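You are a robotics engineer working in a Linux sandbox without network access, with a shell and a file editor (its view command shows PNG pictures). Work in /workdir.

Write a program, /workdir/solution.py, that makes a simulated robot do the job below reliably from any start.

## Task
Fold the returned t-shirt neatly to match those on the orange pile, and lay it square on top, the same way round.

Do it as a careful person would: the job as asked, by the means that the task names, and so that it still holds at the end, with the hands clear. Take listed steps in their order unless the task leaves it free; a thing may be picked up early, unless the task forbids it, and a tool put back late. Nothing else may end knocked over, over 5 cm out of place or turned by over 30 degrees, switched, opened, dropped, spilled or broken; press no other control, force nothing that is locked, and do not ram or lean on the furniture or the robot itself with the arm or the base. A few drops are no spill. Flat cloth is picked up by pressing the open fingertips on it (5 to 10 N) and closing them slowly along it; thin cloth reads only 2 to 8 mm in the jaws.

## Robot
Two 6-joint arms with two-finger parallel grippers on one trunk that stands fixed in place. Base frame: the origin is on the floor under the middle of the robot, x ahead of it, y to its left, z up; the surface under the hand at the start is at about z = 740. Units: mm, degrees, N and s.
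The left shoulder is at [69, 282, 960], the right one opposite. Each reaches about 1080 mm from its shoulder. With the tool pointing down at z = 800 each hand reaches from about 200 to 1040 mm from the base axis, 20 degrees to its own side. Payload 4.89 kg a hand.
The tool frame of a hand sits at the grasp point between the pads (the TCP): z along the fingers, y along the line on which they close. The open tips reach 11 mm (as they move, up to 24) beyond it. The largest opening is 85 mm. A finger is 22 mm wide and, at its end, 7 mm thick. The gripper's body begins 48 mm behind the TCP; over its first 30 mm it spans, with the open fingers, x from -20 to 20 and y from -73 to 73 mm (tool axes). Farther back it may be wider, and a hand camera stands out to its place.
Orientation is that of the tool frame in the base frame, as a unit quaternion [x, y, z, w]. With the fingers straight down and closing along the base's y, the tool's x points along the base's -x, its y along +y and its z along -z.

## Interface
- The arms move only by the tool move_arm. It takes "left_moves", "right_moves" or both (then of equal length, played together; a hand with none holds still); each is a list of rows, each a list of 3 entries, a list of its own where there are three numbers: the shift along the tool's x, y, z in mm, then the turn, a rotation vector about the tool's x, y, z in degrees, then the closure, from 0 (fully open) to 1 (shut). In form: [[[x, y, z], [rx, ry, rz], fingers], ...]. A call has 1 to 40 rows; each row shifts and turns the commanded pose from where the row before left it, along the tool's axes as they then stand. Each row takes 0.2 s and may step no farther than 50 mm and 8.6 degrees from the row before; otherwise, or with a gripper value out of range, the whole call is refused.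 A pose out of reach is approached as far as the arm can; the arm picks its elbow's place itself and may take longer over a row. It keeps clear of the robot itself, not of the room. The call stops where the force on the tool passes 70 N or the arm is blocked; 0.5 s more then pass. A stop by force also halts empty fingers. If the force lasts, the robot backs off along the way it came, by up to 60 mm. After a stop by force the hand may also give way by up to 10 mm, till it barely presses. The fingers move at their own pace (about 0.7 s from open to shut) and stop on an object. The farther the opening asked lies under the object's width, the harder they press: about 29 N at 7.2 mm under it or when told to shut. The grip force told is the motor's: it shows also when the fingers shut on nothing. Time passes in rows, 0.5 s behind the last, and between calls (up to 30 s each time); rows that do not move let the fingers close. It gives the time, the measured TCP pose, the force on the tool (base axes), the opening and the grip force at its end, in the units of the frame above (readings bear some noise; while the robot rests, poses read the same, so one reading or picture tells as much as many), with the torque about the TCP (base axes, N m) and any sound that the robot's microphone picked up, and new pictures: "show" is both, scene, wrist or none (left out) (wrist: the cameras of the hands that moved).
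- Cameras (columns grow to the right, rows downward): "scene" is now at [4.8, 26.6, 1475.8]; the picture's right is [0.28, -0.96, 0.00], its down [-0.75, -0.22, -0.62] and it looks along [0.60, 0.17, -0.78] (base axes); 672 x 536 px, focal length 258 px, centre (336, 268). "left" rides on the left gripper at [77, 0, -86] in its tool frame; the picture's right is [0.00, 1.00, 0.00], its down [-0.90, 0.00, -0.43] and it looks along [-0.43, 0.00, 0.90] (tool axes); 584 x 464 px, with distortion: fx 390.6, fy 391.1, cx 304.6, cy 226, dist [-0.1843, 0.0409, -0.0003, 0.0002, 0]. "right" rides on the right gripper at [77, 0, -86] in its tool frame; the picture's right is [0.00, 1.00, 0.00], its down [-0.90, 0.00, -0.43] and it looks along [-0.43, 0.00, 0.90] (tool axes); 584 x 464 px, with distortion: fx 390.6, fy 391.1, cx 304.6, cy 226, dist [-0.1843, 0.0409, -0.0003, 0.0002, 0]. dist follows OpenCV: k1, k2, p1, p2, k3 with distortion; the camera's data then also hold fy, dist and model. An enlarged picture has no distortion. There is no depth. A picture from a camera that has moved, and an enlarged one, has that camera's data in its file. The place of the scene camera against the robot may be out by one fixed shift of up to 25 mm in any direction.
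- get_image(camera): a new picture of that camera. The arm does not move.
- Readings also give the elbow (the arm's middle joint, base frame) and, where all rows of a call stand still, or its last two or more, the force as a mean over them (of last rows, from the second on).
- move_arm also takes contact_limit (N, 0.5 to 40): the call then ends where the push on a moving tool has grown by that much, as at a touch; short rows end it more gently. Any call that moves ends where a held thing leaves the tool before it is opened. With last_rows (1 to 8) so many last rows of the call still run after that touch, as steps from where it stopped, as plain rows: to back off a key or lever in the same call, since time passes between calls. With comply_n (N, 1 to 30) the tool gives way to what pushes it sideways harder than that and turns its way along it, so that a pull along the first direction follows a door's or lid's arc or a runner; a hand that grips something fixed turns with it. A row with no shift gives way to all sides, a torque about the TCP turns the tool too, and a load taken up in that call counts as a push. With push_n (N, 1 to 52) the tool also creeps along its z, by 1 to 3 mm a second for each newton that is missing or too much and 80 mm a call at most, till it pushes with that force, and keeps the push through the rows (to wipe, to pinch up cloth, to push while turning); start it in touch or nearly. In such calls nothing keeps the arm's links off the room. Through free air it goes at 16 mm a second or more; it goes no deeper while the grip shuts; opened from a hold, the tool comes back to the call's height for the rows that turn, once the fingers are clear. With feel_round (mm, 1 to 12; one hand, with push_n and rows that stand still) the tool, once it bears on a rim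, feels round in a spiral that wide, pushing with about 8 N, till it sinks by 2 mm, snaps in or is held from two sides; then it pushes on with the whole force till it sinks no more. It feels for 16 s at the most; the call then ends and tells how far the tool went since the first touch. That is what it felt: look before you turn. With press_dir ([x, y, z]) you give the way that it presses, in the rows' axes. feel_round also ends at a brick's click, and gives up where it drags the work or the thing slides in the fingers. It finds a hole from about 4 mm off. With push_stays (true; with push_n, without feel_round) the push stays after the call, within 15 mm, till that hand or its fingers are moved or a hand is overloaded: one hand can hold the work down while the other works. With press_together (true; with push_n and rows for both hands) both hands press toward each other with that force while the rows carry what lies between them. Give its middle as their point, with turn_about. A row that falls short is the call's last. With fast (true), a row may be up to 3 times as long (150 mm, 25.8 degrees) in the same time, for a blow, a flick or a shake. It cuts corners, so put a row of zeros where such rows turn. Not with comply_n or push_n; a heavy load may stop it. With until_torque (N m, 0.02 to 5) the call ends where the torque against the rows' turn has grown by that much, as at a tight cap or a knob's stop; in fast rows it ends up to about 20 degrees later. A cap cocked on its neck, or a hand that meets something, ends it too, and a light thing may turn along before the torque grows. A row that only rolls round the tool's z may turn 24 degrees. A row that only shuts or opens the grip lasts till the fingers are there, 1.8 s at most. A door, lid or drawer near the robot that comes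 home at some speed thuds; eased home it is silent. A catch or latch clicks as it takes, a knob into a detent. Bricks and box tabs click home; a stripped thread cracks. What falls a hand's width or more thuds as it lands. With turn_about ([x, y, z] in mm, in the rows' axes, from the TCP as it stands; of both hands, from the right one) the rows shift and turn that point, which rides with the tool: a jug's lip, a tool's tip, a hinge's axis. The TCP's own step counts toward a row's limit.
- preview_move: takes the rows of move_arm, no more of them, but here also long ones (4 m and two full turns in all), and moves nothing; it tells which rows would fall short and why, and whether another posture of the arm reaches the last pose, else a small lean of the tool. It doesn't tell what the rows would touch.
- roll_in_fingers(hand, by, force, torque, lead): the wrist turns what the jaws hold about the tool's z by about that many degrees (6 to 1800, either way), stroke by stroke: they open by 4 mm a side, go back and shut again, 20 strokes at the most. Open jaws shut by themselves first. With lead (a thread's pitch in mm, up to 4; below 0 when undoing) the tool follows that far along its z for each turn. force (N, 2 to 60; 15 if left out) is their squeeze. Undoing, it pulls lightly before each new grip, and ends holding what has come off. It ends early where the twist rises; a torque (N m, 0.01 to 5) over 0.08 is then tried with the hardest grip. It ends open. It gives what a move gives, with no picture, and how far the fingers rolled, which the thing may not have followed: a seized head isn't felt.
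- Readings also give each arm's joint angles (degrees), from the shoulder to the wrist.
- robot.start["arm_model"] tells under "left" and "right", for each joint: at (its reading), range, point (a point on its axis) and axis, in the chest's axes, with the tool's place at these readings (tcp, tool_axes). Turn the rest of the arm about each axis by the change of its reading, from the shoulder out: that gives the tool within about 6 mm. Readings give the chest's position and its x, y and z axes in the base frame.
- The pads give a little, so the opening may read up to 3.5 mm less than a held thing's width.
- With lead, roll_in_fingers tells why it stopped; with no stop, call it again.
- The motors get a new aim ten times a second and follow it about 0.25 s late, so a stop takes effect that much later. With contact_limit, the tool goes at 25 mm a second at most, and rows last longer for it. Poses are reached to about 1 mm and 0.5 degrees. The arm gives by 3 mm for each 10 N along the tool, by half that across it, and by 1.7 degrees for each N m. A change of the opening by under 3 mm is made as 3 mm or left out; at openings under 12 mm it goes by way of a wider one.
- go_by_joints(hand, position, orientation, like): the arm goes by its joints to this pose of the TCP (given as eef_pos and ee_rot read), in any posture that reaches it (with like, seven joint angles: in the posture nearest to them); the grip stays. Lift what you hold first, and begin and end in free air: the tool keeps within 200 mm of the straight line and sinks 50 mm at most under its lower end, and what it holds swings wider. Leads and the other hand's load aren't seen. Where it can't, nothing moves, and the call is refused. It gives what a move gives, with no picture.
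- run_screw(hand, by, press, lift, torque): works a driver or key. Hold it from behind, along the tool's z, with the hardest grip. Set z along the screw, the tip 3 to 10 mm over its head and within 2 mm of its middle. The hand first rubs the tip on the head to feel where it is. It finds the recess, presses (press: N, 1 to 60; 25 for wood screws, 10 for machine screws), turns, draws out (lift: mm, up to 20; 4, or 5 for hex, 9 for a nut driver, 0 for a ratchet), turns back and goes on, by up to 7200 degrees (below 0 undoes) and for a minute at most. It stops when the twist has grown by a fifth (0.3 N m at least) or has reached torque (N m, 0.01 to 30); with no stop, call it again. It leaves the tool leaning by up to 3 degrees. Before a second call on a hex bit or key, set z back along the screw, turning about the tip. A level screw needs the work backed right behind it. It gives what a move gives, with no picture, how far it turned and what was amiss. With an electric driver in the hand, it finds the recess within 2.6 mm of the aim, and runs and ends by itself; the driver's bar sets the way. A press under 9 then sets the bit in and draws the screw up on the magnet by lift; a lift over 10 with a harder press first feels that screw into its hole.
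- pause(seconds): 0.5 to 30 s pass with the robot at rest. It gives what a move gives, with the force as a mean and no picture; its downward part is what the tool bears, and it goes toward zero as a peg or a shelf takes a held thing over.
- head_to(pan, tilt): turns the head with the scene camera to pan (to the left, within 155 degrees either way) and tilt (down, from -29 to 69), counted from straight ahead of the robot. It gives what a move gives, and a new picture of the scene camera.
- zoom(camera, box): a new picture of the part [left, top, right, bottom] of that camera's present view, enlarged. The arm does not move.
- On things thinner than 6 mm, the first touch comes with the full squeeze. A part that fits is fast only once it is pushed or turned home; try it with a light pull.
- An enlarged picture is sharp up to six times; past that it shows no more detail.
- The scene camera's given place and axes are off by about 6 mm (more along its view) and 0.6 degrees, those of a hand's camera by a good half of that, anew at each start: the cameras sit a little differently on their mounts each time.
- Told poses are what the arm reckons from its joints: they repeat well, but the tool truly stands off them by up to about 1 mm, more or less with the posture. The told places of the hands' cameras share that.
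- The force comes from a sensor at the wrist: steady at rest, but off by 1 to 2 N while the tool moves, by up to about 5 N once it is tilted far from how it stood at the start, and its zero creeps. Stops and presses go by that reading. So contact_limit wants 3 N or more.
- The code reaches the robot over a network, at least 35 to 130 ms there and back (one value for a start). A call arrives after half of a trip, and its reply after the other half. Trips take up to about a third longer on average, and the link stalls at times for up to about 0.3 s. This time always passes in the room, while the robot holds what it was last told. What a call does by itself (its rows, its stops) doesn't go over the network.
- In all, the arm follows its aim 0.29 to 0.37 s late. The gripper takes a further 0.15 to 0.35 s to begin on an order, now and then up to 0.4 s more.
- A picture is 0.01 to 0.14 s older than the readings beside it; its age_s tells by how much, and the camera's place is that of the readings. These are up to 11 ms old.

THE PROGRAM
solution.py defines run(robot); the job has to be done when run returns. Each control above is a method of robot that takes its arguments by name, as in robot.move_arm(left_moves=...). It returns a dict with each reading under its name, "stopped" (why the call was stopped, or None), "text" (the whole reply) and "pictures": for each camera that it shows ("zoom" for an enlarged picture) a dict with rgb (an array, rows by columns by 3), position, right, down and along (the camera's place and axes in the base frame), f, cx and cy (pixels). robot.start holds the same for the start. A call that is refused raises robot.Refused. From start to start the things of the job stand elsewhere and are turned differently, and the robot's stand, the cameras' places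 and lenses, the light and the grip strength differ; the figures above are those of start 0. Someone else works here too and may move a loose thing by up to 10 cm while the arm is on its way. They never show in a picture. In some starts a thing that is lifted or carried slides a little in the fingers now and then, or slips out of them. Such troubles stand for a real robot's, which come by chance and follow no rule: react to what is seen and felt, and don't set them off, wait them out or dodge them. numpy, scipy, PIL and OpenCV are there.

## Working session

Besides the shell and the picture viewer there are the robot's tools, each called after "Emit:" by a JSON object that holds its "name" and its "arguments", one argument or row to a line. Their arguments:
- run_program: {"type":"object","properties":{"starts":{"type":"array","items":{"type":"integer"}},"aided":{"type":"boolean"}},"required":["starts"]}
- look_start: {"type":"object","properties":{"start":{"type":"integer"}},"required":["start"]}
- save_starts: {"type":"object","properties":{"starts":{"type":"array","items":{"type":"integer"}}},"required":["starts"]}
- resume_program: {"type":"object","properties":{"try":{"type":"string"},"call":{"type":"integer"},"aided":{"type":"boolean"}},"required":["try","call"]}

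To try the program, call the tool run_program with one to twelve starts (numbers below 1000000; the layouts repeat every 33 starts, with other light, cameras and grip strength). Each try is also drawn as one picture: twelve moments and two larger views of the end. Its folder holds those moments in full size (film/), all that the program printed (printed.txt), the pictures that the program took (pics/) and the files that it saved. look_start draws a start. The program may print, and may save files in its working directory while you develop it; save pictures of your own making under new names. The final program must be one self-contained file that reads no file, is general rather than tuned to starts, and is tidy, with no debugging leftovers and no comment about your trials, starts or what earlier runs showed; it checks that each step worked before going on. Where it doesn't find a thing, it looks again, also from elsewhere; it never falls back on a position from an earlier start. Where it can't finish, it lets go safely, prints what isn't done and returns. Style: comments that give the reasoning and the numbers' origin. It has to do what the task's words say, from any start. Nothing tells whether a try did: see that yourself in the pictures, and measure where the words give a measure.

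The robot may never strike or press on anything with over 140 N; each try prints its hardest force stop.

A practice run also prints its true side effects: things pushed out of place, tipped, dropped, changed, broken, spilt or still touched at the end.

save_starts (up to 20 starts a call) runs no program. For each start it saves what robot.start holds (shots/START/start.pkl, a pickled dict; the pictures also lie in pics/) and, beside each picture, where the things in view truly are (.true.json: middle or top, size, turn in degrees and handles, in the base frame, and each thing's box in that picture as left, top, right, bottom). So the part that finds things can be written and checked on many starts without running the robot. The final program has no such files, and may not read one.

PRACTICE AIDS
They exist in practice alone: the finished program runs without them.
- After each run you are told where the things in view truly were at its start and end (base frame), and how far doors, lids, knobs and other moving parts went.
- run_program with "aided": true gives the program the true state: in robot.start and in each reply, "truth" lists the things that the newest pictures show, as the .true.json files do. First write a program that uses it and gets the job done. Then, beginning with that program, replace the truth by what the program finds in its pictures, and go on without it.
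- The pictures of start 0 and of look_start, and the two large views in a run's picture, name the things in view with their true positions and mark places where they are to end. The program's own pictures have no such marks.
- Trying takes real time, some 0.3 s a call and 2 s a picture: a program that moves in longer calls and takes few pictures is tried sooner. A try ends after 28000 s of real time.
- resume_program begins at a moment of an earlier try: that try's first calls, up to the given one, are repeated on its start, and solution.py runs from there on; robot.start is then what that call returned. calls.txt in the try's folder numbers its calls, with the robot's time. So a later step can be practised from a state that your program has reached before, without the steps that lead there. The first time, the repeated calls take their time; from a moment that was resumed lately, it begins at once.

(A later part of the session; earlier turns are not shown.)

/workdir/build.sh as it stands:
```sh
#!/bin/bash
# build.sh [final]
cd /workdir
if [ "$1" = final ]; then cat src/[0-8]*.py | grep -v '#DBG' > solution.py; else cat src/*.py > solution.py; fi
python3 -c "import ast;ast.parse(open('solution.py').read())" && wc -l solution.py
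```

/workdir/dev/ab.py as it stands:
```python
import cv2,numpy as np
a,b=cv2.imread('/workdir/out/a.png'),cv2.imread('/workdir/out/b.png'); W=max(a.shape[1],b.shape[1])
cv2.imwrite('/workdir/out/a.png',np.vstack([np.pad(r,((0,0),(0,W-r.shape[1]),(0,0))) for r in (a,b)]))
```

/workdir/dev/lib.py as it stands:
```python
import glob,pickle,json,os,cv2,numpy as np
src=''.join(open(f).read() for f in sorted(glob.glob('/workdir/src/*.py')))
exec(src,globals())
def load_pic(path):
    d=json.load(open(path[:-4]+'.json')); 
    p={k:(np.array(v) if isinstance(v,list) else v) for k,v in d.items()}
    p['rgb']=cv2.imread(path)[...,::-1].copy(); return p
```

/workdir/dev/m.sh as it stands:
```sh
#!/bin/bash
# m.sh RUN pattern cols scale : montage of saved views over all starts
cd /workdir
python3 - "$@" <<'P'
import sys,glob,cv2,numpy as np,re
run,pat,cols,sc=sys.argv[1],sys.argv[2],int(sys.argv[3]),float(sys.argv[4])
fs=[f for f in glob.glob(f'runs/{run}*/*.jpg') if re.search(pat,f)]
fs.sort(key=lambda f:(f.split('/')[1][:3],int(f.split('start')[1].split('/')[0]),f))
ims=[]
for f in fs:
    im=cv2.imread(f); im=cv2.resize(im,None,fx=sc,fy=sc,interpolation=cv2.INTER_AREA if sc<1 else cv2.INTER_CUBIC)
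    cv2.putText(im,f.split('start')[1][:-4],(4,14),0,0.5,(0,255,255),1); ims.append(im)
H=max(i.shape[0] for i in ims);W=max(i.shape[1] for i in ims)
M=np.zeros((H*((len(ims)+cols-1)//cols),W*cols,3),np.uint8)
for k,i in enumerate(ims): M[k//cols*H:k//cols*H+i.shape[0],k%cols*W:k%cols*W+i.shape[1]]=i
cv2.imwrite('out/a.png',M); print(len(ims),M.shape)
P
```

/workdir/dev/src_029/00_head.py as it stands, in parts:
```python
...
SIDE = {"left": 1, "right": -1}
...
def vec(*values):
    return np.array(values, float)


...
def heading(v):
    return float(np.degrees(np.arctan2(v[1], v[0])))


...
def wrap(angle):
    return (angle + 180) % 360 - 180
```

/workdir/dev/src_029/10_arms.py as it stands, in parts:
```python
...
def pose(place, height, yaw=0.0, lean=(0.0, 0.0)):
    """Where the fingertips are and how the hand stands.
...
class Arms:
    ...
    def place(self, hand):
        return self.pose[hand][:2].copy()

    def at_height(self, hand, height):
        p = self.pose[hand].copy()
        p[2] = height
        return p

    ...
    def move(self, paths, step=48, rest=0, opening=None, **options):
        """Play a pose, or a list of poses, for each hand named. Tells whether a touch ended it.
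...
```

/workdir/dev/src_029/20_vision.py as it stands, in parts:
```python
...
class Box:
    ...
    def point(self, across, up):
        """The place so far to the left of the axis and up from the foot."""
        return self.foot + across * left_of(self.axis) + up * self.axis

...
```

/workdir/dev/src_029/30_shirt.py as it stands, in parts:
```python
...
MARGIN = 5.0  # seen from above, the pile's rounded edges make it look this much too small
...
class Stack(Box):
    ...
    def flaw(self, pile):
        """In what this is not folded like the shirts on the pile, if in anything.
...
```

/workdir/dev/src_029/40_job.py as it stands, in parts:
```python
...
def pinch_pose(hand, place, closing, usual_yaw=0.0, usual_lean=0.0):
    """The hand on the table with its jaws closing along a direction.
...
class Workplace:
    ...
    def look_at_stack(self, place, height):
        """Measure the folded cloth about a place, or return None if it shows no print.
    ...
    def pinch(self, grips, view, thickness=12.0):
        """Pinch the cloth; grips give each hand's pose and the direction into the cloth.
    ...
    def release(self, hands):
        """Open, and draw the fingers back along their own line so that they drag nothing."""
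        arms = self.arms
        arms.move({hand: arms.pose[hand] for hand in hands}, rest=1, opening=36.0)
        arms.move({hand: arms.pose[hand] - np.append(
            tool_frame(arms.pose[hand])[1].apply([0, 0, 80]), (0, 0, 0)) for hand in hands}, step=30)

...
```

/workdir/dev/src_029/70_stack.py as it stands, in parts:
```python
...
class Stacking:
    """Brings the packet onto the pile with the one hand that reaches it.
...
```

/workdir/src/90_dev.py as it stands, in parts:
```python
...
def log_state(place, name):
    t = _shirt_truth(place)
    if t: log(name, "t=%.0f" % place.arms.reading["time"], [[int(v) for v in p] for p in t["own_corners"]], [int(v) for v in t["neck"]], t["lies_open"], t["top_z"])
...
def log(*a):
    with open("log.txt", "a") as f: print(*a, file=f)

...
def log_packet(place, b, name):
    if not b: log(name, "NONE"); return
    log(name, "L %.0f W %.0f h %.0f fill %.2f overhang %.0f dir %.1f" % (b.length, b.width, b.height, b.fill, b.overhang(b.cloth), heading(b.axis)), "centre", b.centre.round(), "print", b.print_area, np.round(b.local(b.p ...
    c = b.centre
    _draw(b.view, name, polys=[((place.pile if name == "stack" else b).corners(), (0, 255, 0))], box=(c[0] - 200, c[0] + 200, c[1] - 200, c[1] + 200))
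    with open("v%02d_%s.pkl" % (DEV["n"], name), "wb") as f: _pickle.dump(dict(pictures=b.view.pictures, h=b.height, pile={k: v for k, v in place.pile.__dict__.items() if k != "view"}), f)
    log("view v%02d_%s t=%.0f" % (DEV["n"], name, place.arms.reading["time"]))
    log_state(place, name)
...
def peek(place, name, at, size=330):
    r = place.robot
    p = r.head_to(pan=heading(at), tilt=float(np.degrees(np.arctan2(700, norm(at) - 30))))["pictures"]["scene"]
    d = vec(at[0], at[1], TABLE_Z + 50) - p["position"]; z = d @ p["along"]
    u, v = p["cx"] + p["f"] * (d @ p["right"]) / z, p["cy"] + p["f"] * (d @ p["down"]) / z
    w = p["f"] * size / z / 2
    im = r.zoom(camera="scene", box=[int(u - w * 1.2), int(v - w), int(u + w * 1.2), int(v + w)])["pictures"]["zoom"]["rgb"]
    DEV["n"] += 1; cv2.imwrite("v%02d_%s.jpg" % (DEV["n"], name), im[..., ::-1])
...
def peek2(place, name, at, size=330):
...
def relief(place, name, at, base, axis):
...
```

View /workdir/out/a.png

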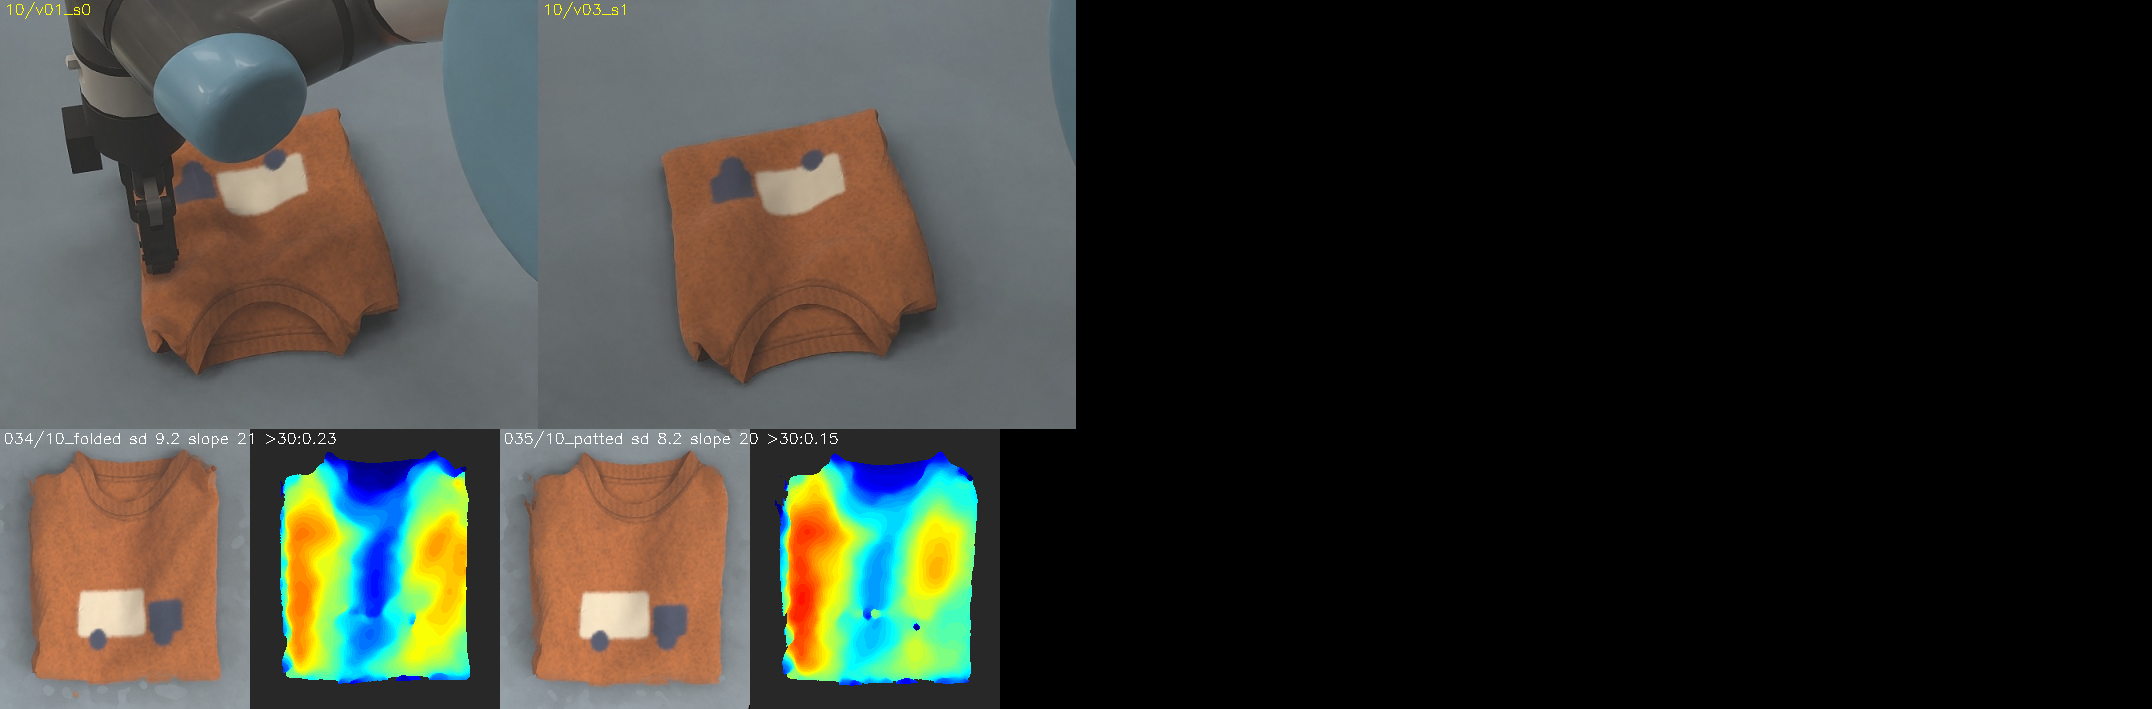

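```bash
cd /workdir; cat >> src/90_dev.py <<'E'
def pat(place, hand, box, spots, base, floor=-1):
    yaw = 90 * -SIDE[hand] + (wrap(2 * heading(box.axis)) / 2)
    path = [pose(box.point(a, u), base + h, yaw) for a, u in spots for h in (40, floor, floor, 40)]
    place.arms.move({hand: path}, step=25, opening=85.0)
def transfer(place, packet, C=80, peeks=False):
    pile, hand, arms = place.pile, place.carrier, place.arms
    first = heading(-packet.axis); last = first + wrap(heading(-pile.axis) + 90 - first) - 90
    up = 100
    p0 = packet.point(0, up); p1 = pile.point(0, pile.length + 55 + up)
    beside = pile.point(250, pile.length + 55 + up)
    yaw = 160
    arms.move({hand: [pose(p0, 150, yaw), pose(p0, 45, yaw)]}, opening=85.0)
    arms.move({hand: pose(p0, -20, yaw)}, step=5, contact_limit=3)
    z = arms.pose[hand][2]
    arms.move({hand: [pose(beside, z, yaw + last - first), pose(p1, z, yaw + last - first)]}, step=25)
    arms.move({hand: arms.at_height(hand, 120)})
    packet = place.look_at_stack(p1, 27); log_packet(place, packet, "packet")
    grip = pinch_pose(hand, packet.point(0, 6), packet.axis, -90)
    place.pinch({hand: (grip, packet.axis)}, packet.view, thickness=40)
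    yaw = grip[3] + wrap(heading(pile.axis) - heading(packet.axis))
    path = [(pile.length + 45, C, 0), (170, C, 0), (80, C, 15), (42, 48, 28), (21 - MARGIN / 2, 18, 35)]
    arms.move({hand: [pose(pile.point(0, up), pile.height + height, yaw, lean * pile.axis) for up, height, lean in path]}, step=25)
    place.release([hand])
    arms.move({hand: arms.at_height(hand, 250)})
    peek2(place, "end", pile.centre)
    relief(place, "laid", pile.centre, 42, pile.axis)
    log_state(place, "laid")
E
cat > src/95_opt.py <<'E'
OPTIONS = {"from": "029", "lenient": True}
def resumed(place):
    packet = place.look_at_stack(vec(586, -24), 27)
    pile, hand, arms = place.pile, place.carrier, place.arms
    pile.height = 42
    w = packet.width / 2 - 12
    spots = [(-w, u) for u in range(143, 54, -22)] + [(a, 55) for a in np.linspace(-w, w, 7)[1:-1]] + [(w, u) for u in range(55, 150, 22)] + [(50, 125), (50, 100), (-50, 100), (-50, 125)]
    pat(place, hand, packet, spots, 0)
    relief(place, "patted", packet.centre, 0, packet.axis)
    peek(place, "s1", packet.centre)
    packet = place.look_at_stack(packet.centre, 27); log_packet(place, packet, "packet")
    transfer(place, packet)
    log(Stacking(place).flaw())
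E
./build.sh
```

```text
1453 solution.py
```

Emit:
{"name": "resume_program", "arguments": {
  "try": "029_start10",
  "call": 154,
  "aided": true
}}

```text
start 10: the program ran to its end; ended at 400 s after 57 calls; force stops 0; side effects: none; picture: runs/036_start10/film.png
truly, at the start (base frame, mm): returned t-shirt middle [684.0, -24.0, 762.0], its own corners (two of the hem, then the upper outer ends) [[640.0, -10.0, 741.0], [679.0, -39.0, 762.0], [593.0, 31.0, 743.0], [662.0, -102.0, 741.0]], the middle of its top edge [773.0, 66.0, 744.0], 24% lying open
truly, at the end (base frame, mm): returned t-shirt middle [606.0, -673.0, 795.0], its own corners (two of the hem, then the upper outer ends) [[704.0, -660.0, 791.0], [657.0, -740.0, 797.0], [598.0, -726.0, 795.0], [641.0, -590.0, 797.0]], the middle of its top edge [707.0, -723.0, 782.0], 28% lying open; folded orange t-shirt middle [604.0, -673.0, 771.0], turned -112.0 degrees; folded orange t-shirt middle [613.0, -669.0, 750.0], turned -115.0 degrees
```

```bash
cd /workdir; cut -c1-500 runs/036_start10/log.txt; dev/m.sh 036 'v\d+_(p\d|s\d|end|side)' 4 0.8; python3 dev/relief.py 036 3; python3 dev/ab.py
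```

```text
option from 029
option lenient True
packet L 231 W 196 h 20 fill 0.94 overhang 3 dir -170.7 centre [584. -25.] print 4784.0 [-2. 65.] flaw None
view v03_packet t=332
packet t=332 [[523, -84, 749], [523, 12, 754], [580, 32, 753], [611, -110, 754]] [478, -37, 742] 0.3 773.0
packet L 225 W 194 h 26 fill 0.95 overhang 2 dir -19.0 centre [ 861. -773.] print 4724.0 [-2. 63.] flaw None
view v04_packet t=355
packet t=355 [[948, -751, 750], [901, -836, 755], [842, -826, 753], [883, -685, 755]] [962, -815, 742] 0.3 774.0
laid t=389 [[704, -660, 791], [657, -740, 797], [598, -726, 795], [641, -590, 797]] [707, -723, 782] 0.28 825.0
stack L 224 W 185 h 70 fill 0.95 overhang 6 dir -21.7 centre [ 609. -673.] print 4224.0 [ 0. 61.] flaw None
view v07_stack t=393
stack t=393 [[704, -660, 791], [657, -740, 797], [598, -726, 795], [641, -590, 797]] [707, -723, 782] 0.28 825.0
on pile: up 28 turn 0.3 foot [1. 4.] overhang 13 print [-5. 18.]
truth corners [[-88.0, 15.0], [-91.0, 221.0], [93.0, 212.0], [87.0, 14.0]] neck [ -8. 225.] top 43.0
None
3 (429, 2152, 3)
036/10_patted sd 7.2 slope 18 >30:0.11 pct [10. 25. 37.] ncc 0.90 1.0
036/10_laid sd 8.9 slope 21 >30:0.26 pct [11. 29. 42.] ncc 0.89 -1.0
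```

View /workdir/out/a.png

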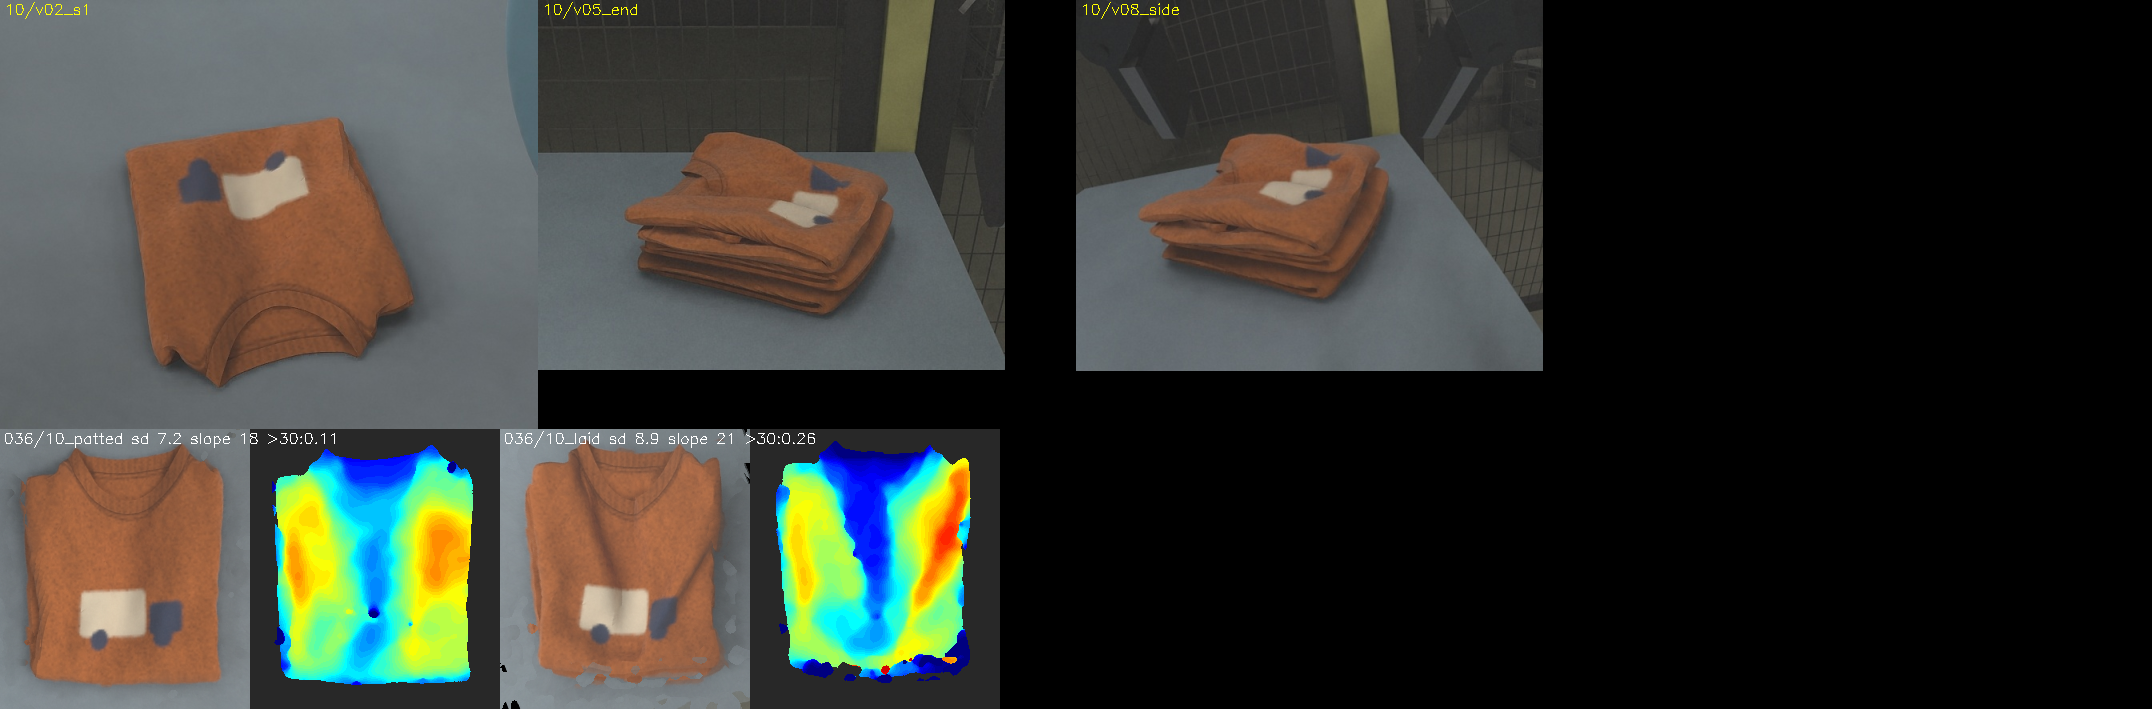

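```bash
cd /workdir; tail -12 runs/034_start10/calls.txt; cat > src/95_opt.py <<'E'
OPTIONS = {"from": "029", "lenient": True}
def resumed(place):
    pile, hand, arms = place.pile, place.carrier, place.arms
    pile.height = 42
    arms.move({hand: arms.at_height(hand, 250)})
    w = pile.width / 2 - 10
    spots = [(a, u) for a in (-50, 50, -w, w) for u in (58, 82, 106, 130, 154)] + [(a, 58) for a in (25, 0, -25)]
    pat(place, hand, pile, spots, 42, 0)
    arms.move({hand: arms.at_height(hand, 250)})
    peek2(place, "end", pile.centre)
    relief(place, "patted", pile.centre, 42, pile.axis)
    log(Stacking(place).flaw())
E
./build.sh
```

```text
213 367.5 s zoom
214 369.7 s move_arm
215 369.8 s get_image
216 370.0 s zoom
217 372.2 s move_arm
218 372.3 s get_image
219 374.5 s move_arm
220 374.6 s get_image
221 376.1 s get_image
222 376.3 s get_image
223 382.3 s move_arm
224 382.4 s get_image
1452 solution.py
```

Emit:
{"name": "resume_program", "arguments": {
  "try": "034_start10",
  "call": 218,
  "aided": true
}}

```text
start 10: the program ran to its end; ended at 436 s after 24 calls; force stops 0; side effects: none; picture: runs/037_start10/film.png
truly, at the start (base frame, mm): returned t-shirt middle [684.0, -24.0, 762.0], its own corners (two of the hem, then the upper outer ends) [[640.0, -10.0, 741.0], [679.0, -39.0, 762.0], [593.0, 31.0, 743.0], [662.0, -102.0, 741.0]], the middle of its top edge [773.0, 66.0, 744.0], 24% lying open
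truly, at the end (base frame, mm): returned t-shirt middle [604.0, -672.0, 793.0], its own corners (two of the hem, then the upper outer ends) [[702.0, -657.0, 790.0], [652.0, -743.0, 793.0], [595.0, -729.0, 796.0], [642.0, -589.0, 796.0]], the middle of its top edge [706.0, -723.0, 782.0], 29% lying open; folded orange t-shirt middle [604.0, -673.0, 771.0], turned -112.0 degrees; folded orange t-shirt middle [613.0, -669.0, 750.0], turned -115.0 degrees
```

```bash
cd /workdir; cut -c1-500 runs/037_start10/log.txt; dev/m.sh 037 'v\d+_(p\d|s\d|end|side)' 4 0.8; python3 dev/relief.py 034,037 3 'laid|patted'; python3 dev/ab.py
```

```text
option from 029
option lenient True
stack L 224 W 191 h 67 fill 0.95 overhang 4 dir -22.8 centre [ 608. -674.] print 4576.0 [-3. 61.] flaw None
view v03_stack t=429
stack t=429 [[702, -657, 790], [652, -743, 793], [595, -729, 796], [642, -589, 796]] [706, -723, 782] 0.29 814.0
on pile: up 25 turn -0.8 foot [2. 4.] overhang 12 print [-8. 18.]
truth corners [[-87.0, 9.0], [-98.0, 214.0], [98.0, 209.0], [91.0, 14.0]] neck [ -8. 224.] top 32.0
None
2 (371, 1868, 3)
034/10_laid sd 10.8 slope 23 >30:0.27 pct [11. 32. 44.] ncc 0.87 0.0
037/10_patted sd 7.2 slope 17 >30:0.16 pct [12. 28. 36.] ncc 0.90 -1.0
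```

View /workdir/out/a.png

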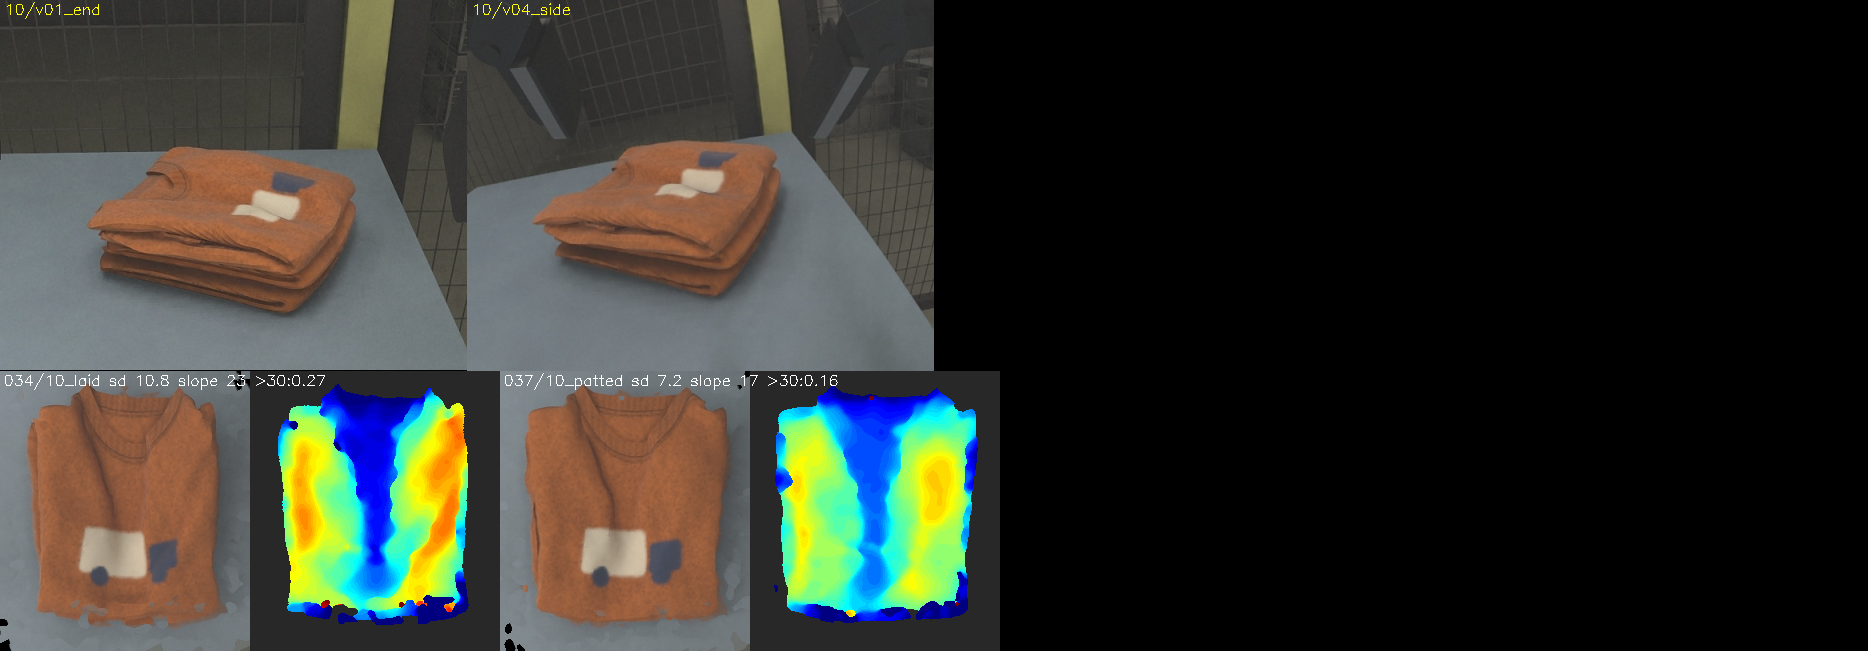

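```bash
cd /workdir; for s in 17 24; do grep -B6 -A8 "left the tool" runs/029_start$s/calls_log.txt | cut -c1-250; echo; done; grep -A3 -B3 "left the tool" runs/029_start24/printed.txt | head; sed -n 140,160p runs/029_start24/calls.txt
```

```text
t=424.1 real=2252 l [797, 127, 85, -82, 2, -12] miss 2.1 F[-1.1, -0.4, 1.5] open 46.4 gf 0 | r [822, -16, 85, 98, -2, 12] miss 3.0 F[-0.7, 0.1, 0.8] open 46.4 gf 0 | 
moved? gone 0 come 0 of 23808
t=425.7 real=2255 l [797, 127, 29, -82, 2, -12] miss 2.6 F[-0.7, -0.4, 1.5] open 46.4 gf 0 | r [822, -16, 29, 98, -2, 12] miss 2.3 F[-0.2, -0.1, 0.9] open 46.4 gf 0 | 
t=427.9 real=2264 l [797, 127, -8, -82, 2, -12] miss 12.1 F[-0.4, -0.2, 3.0] open 46.4 gf 1 | stopped in row 8 (left hand): the force on the tool changed by as much as was asked; the commanded pose now lies on the row's line, as far along as the tool
t=429.9 real=2274 r [822, -16, -8, 98, -2, 12] miss 13.2 F[-1.1, -0.2, 2.6] open 46.4 gf 0 | stopped in row 7 (right hand): the force on the tool changed by as much as was asked; the commanded pose now lies on the row's line, as far along as the tool
t=431.6 real=2283 l [797, 127, 3, -82, 2, -12] miss 4.4 F[-1.0, -0.4, 6.6] open 3.6 gf 34 | r [822, -16, 4, 98, -2, 12] miss 3.3 F[-1.7, 0.1, 7.5] open 0.0 gf 26 | 
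t=433.2 real=2294 r [822, -16, 19, 98, -2, 12] miss 1.4 F[-0.3, 0.1, 0.1] open 0.0 gf 26 | stopped in row 1 (right hand): the held thing left the tool; the commanded pose is now the measured one
t=434.1 real=2299 r [822, -16, 19, 98, -2, 12] miss 0.8 F[-0.3, 0.1, 0.6] open 0.0 gf 26 | 
t=435.6 real=2307 r [814, -17, 29, 98, -2, 12] miss 0.3 F[-0.3, 0.3, 0.3] open 46.4 gf 0 | 
t=437.6 real=2319 r [814, -17, -8, 98, -2, 12] miss 13.4 F[-0.5, -0.1, 2.4] open 46.4 gf 0 | stopped in row 7 (right hand): the force on the tool changed by as much as was asked; the commanded pose now lies on the row's line, as far along as the tool
t=439.9 real=2334 r [814, -17, 4, 98, -2, 12] miss 3.0 F[-2.1, 0.1, 8.0] open 3.6 gf 34 | 
t=441.5 real=2344 l [859, 135, 15, -82, 2, -12] miss 4.4 F[-0.5, -0.6, 1.2] open 3.6 gf 34 | r [891, -7, 16, 98, -2, 12] miss 0.9 F[-0.9, 0.1, 0.3] open 3.6 gf 34 | 
t=446.2 real=2372 l [485, 89, 26, -82, 41, -7] miss 5.6 F[0.0, 0.9, 3.1] open 3.6 gf 34 | r [484, -64, 26, 98, 38, 17] miss 1.3 F[-1.9, -0.1, 0.1] open 3.2 gf 34 | 
t=447.9 real=2381 l [485, 89, 26, -82, 41, -7] miss 5.1 F[0.1, 1.3, 2.4] open 36.4 gf 0 | r [484, -64, 26, 98, 38, 17] miss 1.5 F[-2.1, -0.8, -0.1] open 36.4 gf 0 | 
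t=449.2 real=2388 l [432, 98, 86, -82, 41, -7] miss 5.5 F[1.0, 1.3, 2.2] open 36.4 gf 0 | r [435, -86, 86, 98, 38, 17] miss 1.8 F[-1.4, -0.9, -0.4] open 36.4 gf 0 | 

t=246.8 real=1392 l [809, 138, 85, -82, 2, -12] miss 2.6 F[-0.6, -0.6, 0.2] open 46.0 gf 0 | r [821, -9, 85, 98, -2, 12] miss 1.9 F[-0.3, 0.6, -0.3] open 46.4 gf 0 | 
moved? gone 20 come 0 of 23680
t=248.5 real=1394 l [809, 138, 29, -82, 2, -12] miss 3.2 F[-0.4, -0.3, -0.1] open 46.0 gf 0 | r [821, -9, 29, 98, -2, 12] miss 2.4 F[-0.1, 0.6, -0.5] open 46.4 gf 0 | 
t=250.5 real=1404 l [809, 138, -8, -82, 2, -12] miss 12.5 F[-1.1, 0.2, 1.8] open 46.0 gf 0 | stopped in row 7 (left hand): the force on the tool changed by as much as was asked; the commanded pose now lies on the row's line, as far along as the tool 
t=252.6 real=1418 r [821, -9, -8, 98, -2, 12] miss 12.8 F[0.0, 0.5, 1.5] open 46.4 gf 0 | stopped in row 7 (right hand): the force on the tool changed by as much as was asked; the commanded pose now lies on the row's line, as far along as the tool go
t=254.2 real=1433 l [809, 138, 3, -82, 2, -12] miss 3.1 F[-0.9, -0.4, 6.2] open 3.3 gf 44 | r [821, -9, 4, 98, -2, 12] miss 3.1 F[-1.0, 0.3, 7.0] open 0.0 gf 18 | 
t=255.7 real=1446 r [821, -9, 19, 98, -2, 12] miss 1.2 F[0.1, 0.3, -0.7] open 0.0 gf 18 | stopped in row 1 (right hand): the held thing left the tool; the commanded pose is now the measured one
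t=256.6 real=1453 r [821, -9, 19, 98, -2, 12] miss 0.8 F[-0.2, 0.5, -0.6] open 0.0 gf 18 | 
t=258.0 real=1466 r [813, -10, 29, 98, -2, 12] miss 0.8 F[-0.3, 0.3, -0.2] open 45.5 gf 0 | 
t=260.2 real=1485 r [813, -10, -8, 98, -2, 12] miss 13.1 F[0.0, 0.2, 2.2] open 45.5 gf 0 | stopped in row 8 (right hand): the force on the tool changed by as much as was asked; the commanded pose now lies on the row's line, as far along as the tool g
t=261.8 real=1503 r [813, -10, 4, 98, -2, 12] miss 2.9 F[-0.9, 0.2, 6.9] open 6.8 gf 4 | 
t=264.1 real=1528 l [871, 146, 15, -82, 2, -12] miss 2.3 F[-1.1, -0.8, 0.1] open 3.3 gf 45 | r [890, 0, 16, 98, -2, 12] miss 1.1 F[-0.8, 0.1, -0.8] open 3.5 gf 44 | 
t=269.0 real=1574 l [471, 96, 26, -82, 41, -7] miss 7.6 F[-1.1, 0.2, 0.9] open 3.3 gf 45 | r [483, -57, 26, 98, 38, 17] miss 1.8 F[-1.6, -0.3, -0.9] open 3.5 gf 44 | 
t=270.6 real=1586 l [471, 96, 26, -82, 41, -7] miss 7.7 F[-1.1, 0.4, 1.0] open 36.3 gf 0 | r [483, -57, 26, 98, 38, 17] miss 1.8 F[-1.9, -0.9, -1.1] open 36.3 gf 0 | 
t=271.9 real=1596 l [418, 105, 86, -82, 41, -7] miss 8.1 F[-1.1, 1.1, -0.1] open 36.3 gf 0 | r [434, -80, 86, 98, 38, 17] miss 1.9 F[-1.6, -0.9, -1.8] open 36.3 gf 0 | 

140 246.8 s move_arm
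141 246.9 s get_image
142 248.5 s move_arm
143 250.5 s move_arm
144 252.6 s move_arm
145 254.2 s move_arm
146 255.7 s move_arm
147 256.6 s move_arm
148 258.0 s move_arm
149 260.2 s move_arm
150 261.8 s move_arm
151 264.1 s move_arm
152 269.0 s move_arm
153 270.6 s move_arm
154 271.9 s move_arm
155 275.4 s move_arm
156 275.4 s get_image
157 276.7 s move_arm
158 276.8 s get_image
159 278.0 s get_image
160 281.9 s move_arm
```

```bash
cd /workdir; grep -c "open 0\.[0-9] " runs/029_start*/calls_log.txt runs/018_start*/calls_log.txt | grep -v ":0" ; grep -h "open 0\.[0-9] " runs/029_start*/calls_log.txt | cut -c1-190; grep -h "moved?" runs/029_start*/calls_log.txt | awk '{print $3+$5}' | sort -n | tail -12 | tr '\n' ' '; tail -3 runs/013_start15/log.txt; head -5 runs/013_start15/log.txt; ls runs/013_start15 | head -30
```

```text
runs/029_start17/calls_log.txt:3
runs/029_start24/calls_log.txt:3
t=431.6 real=2283 l [797, 127, 3, -82, 2, -12] miss 4.4 F[-1.0, -0.4, 6.6] open 3.6 gf 34 | r [822, -16, 4, 98, -2, 12] miss 3.3 F[-1.7, 0.1, 7.5] open 0.0 gf 26 | 
t=433.2 real=2294 r [822, -16, 19, 98, -2, 12] miss 1.4 F[-0.3, 0.1, 0.1] open 0.0 gf 26 | stopped in row 1 (right hand): the held thing left the tool; the commanded pose is now the measured
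t=434.1 real=2299 r [822, -16, 19, 98, -2, 12] miss 0.8 F[-0.3, 0.1, 0.6] open 0.0 gf 26 | 
t=254.2 real=1433 l [809, 138, 3, -82, 2, -12] miss 3.1 F[-0.9, -0.4, 6.2] open 3.3 gf 44 | r [821, -9, 4, 98, -2, 12] miss 3.1 F[-1.0, 0.3, 7.0] open 0.0 gf 18 | 
t=255.7 real=1446 r [821, -9, 19, 98, -2, 12] miss 1.2 F[0.1, 0.3, -0.7] open 0.0 gf 18 | stopped in row 1 (right hand): the held thing left the tool; the commanded pose is now the measured 
t=256.6 real=1453 r [821, -9, 19, 98, -2, 12] miss 0.8 F[-0.2, 0.5, -0.6] open 0.0 gf 18 | 
4 4 4 8 20 24 24 52 52 64 68 92 calls.txt
calls_log.txt
film
film.png
pics
printed.txt
solution.py
v01_survey.jpg
v02_pile.jpg
v03_heap.jpg
v03_heap.pkl
v04_tail.jpg
v04_tail.pkl
v05_tail.jpg
v05_tail.pkl
v06_draped.jpg
v06_draped.pkl
v07_hem.jpg
v07_hem.pkl
v08_flat.jpg
v08_flat.pkltail: cannot open 'runs/013_start15/log.txt' for reading: No such file or directory
head: cannot open 'runs/013_start15/log.txt' for reading: No such file or directory
```

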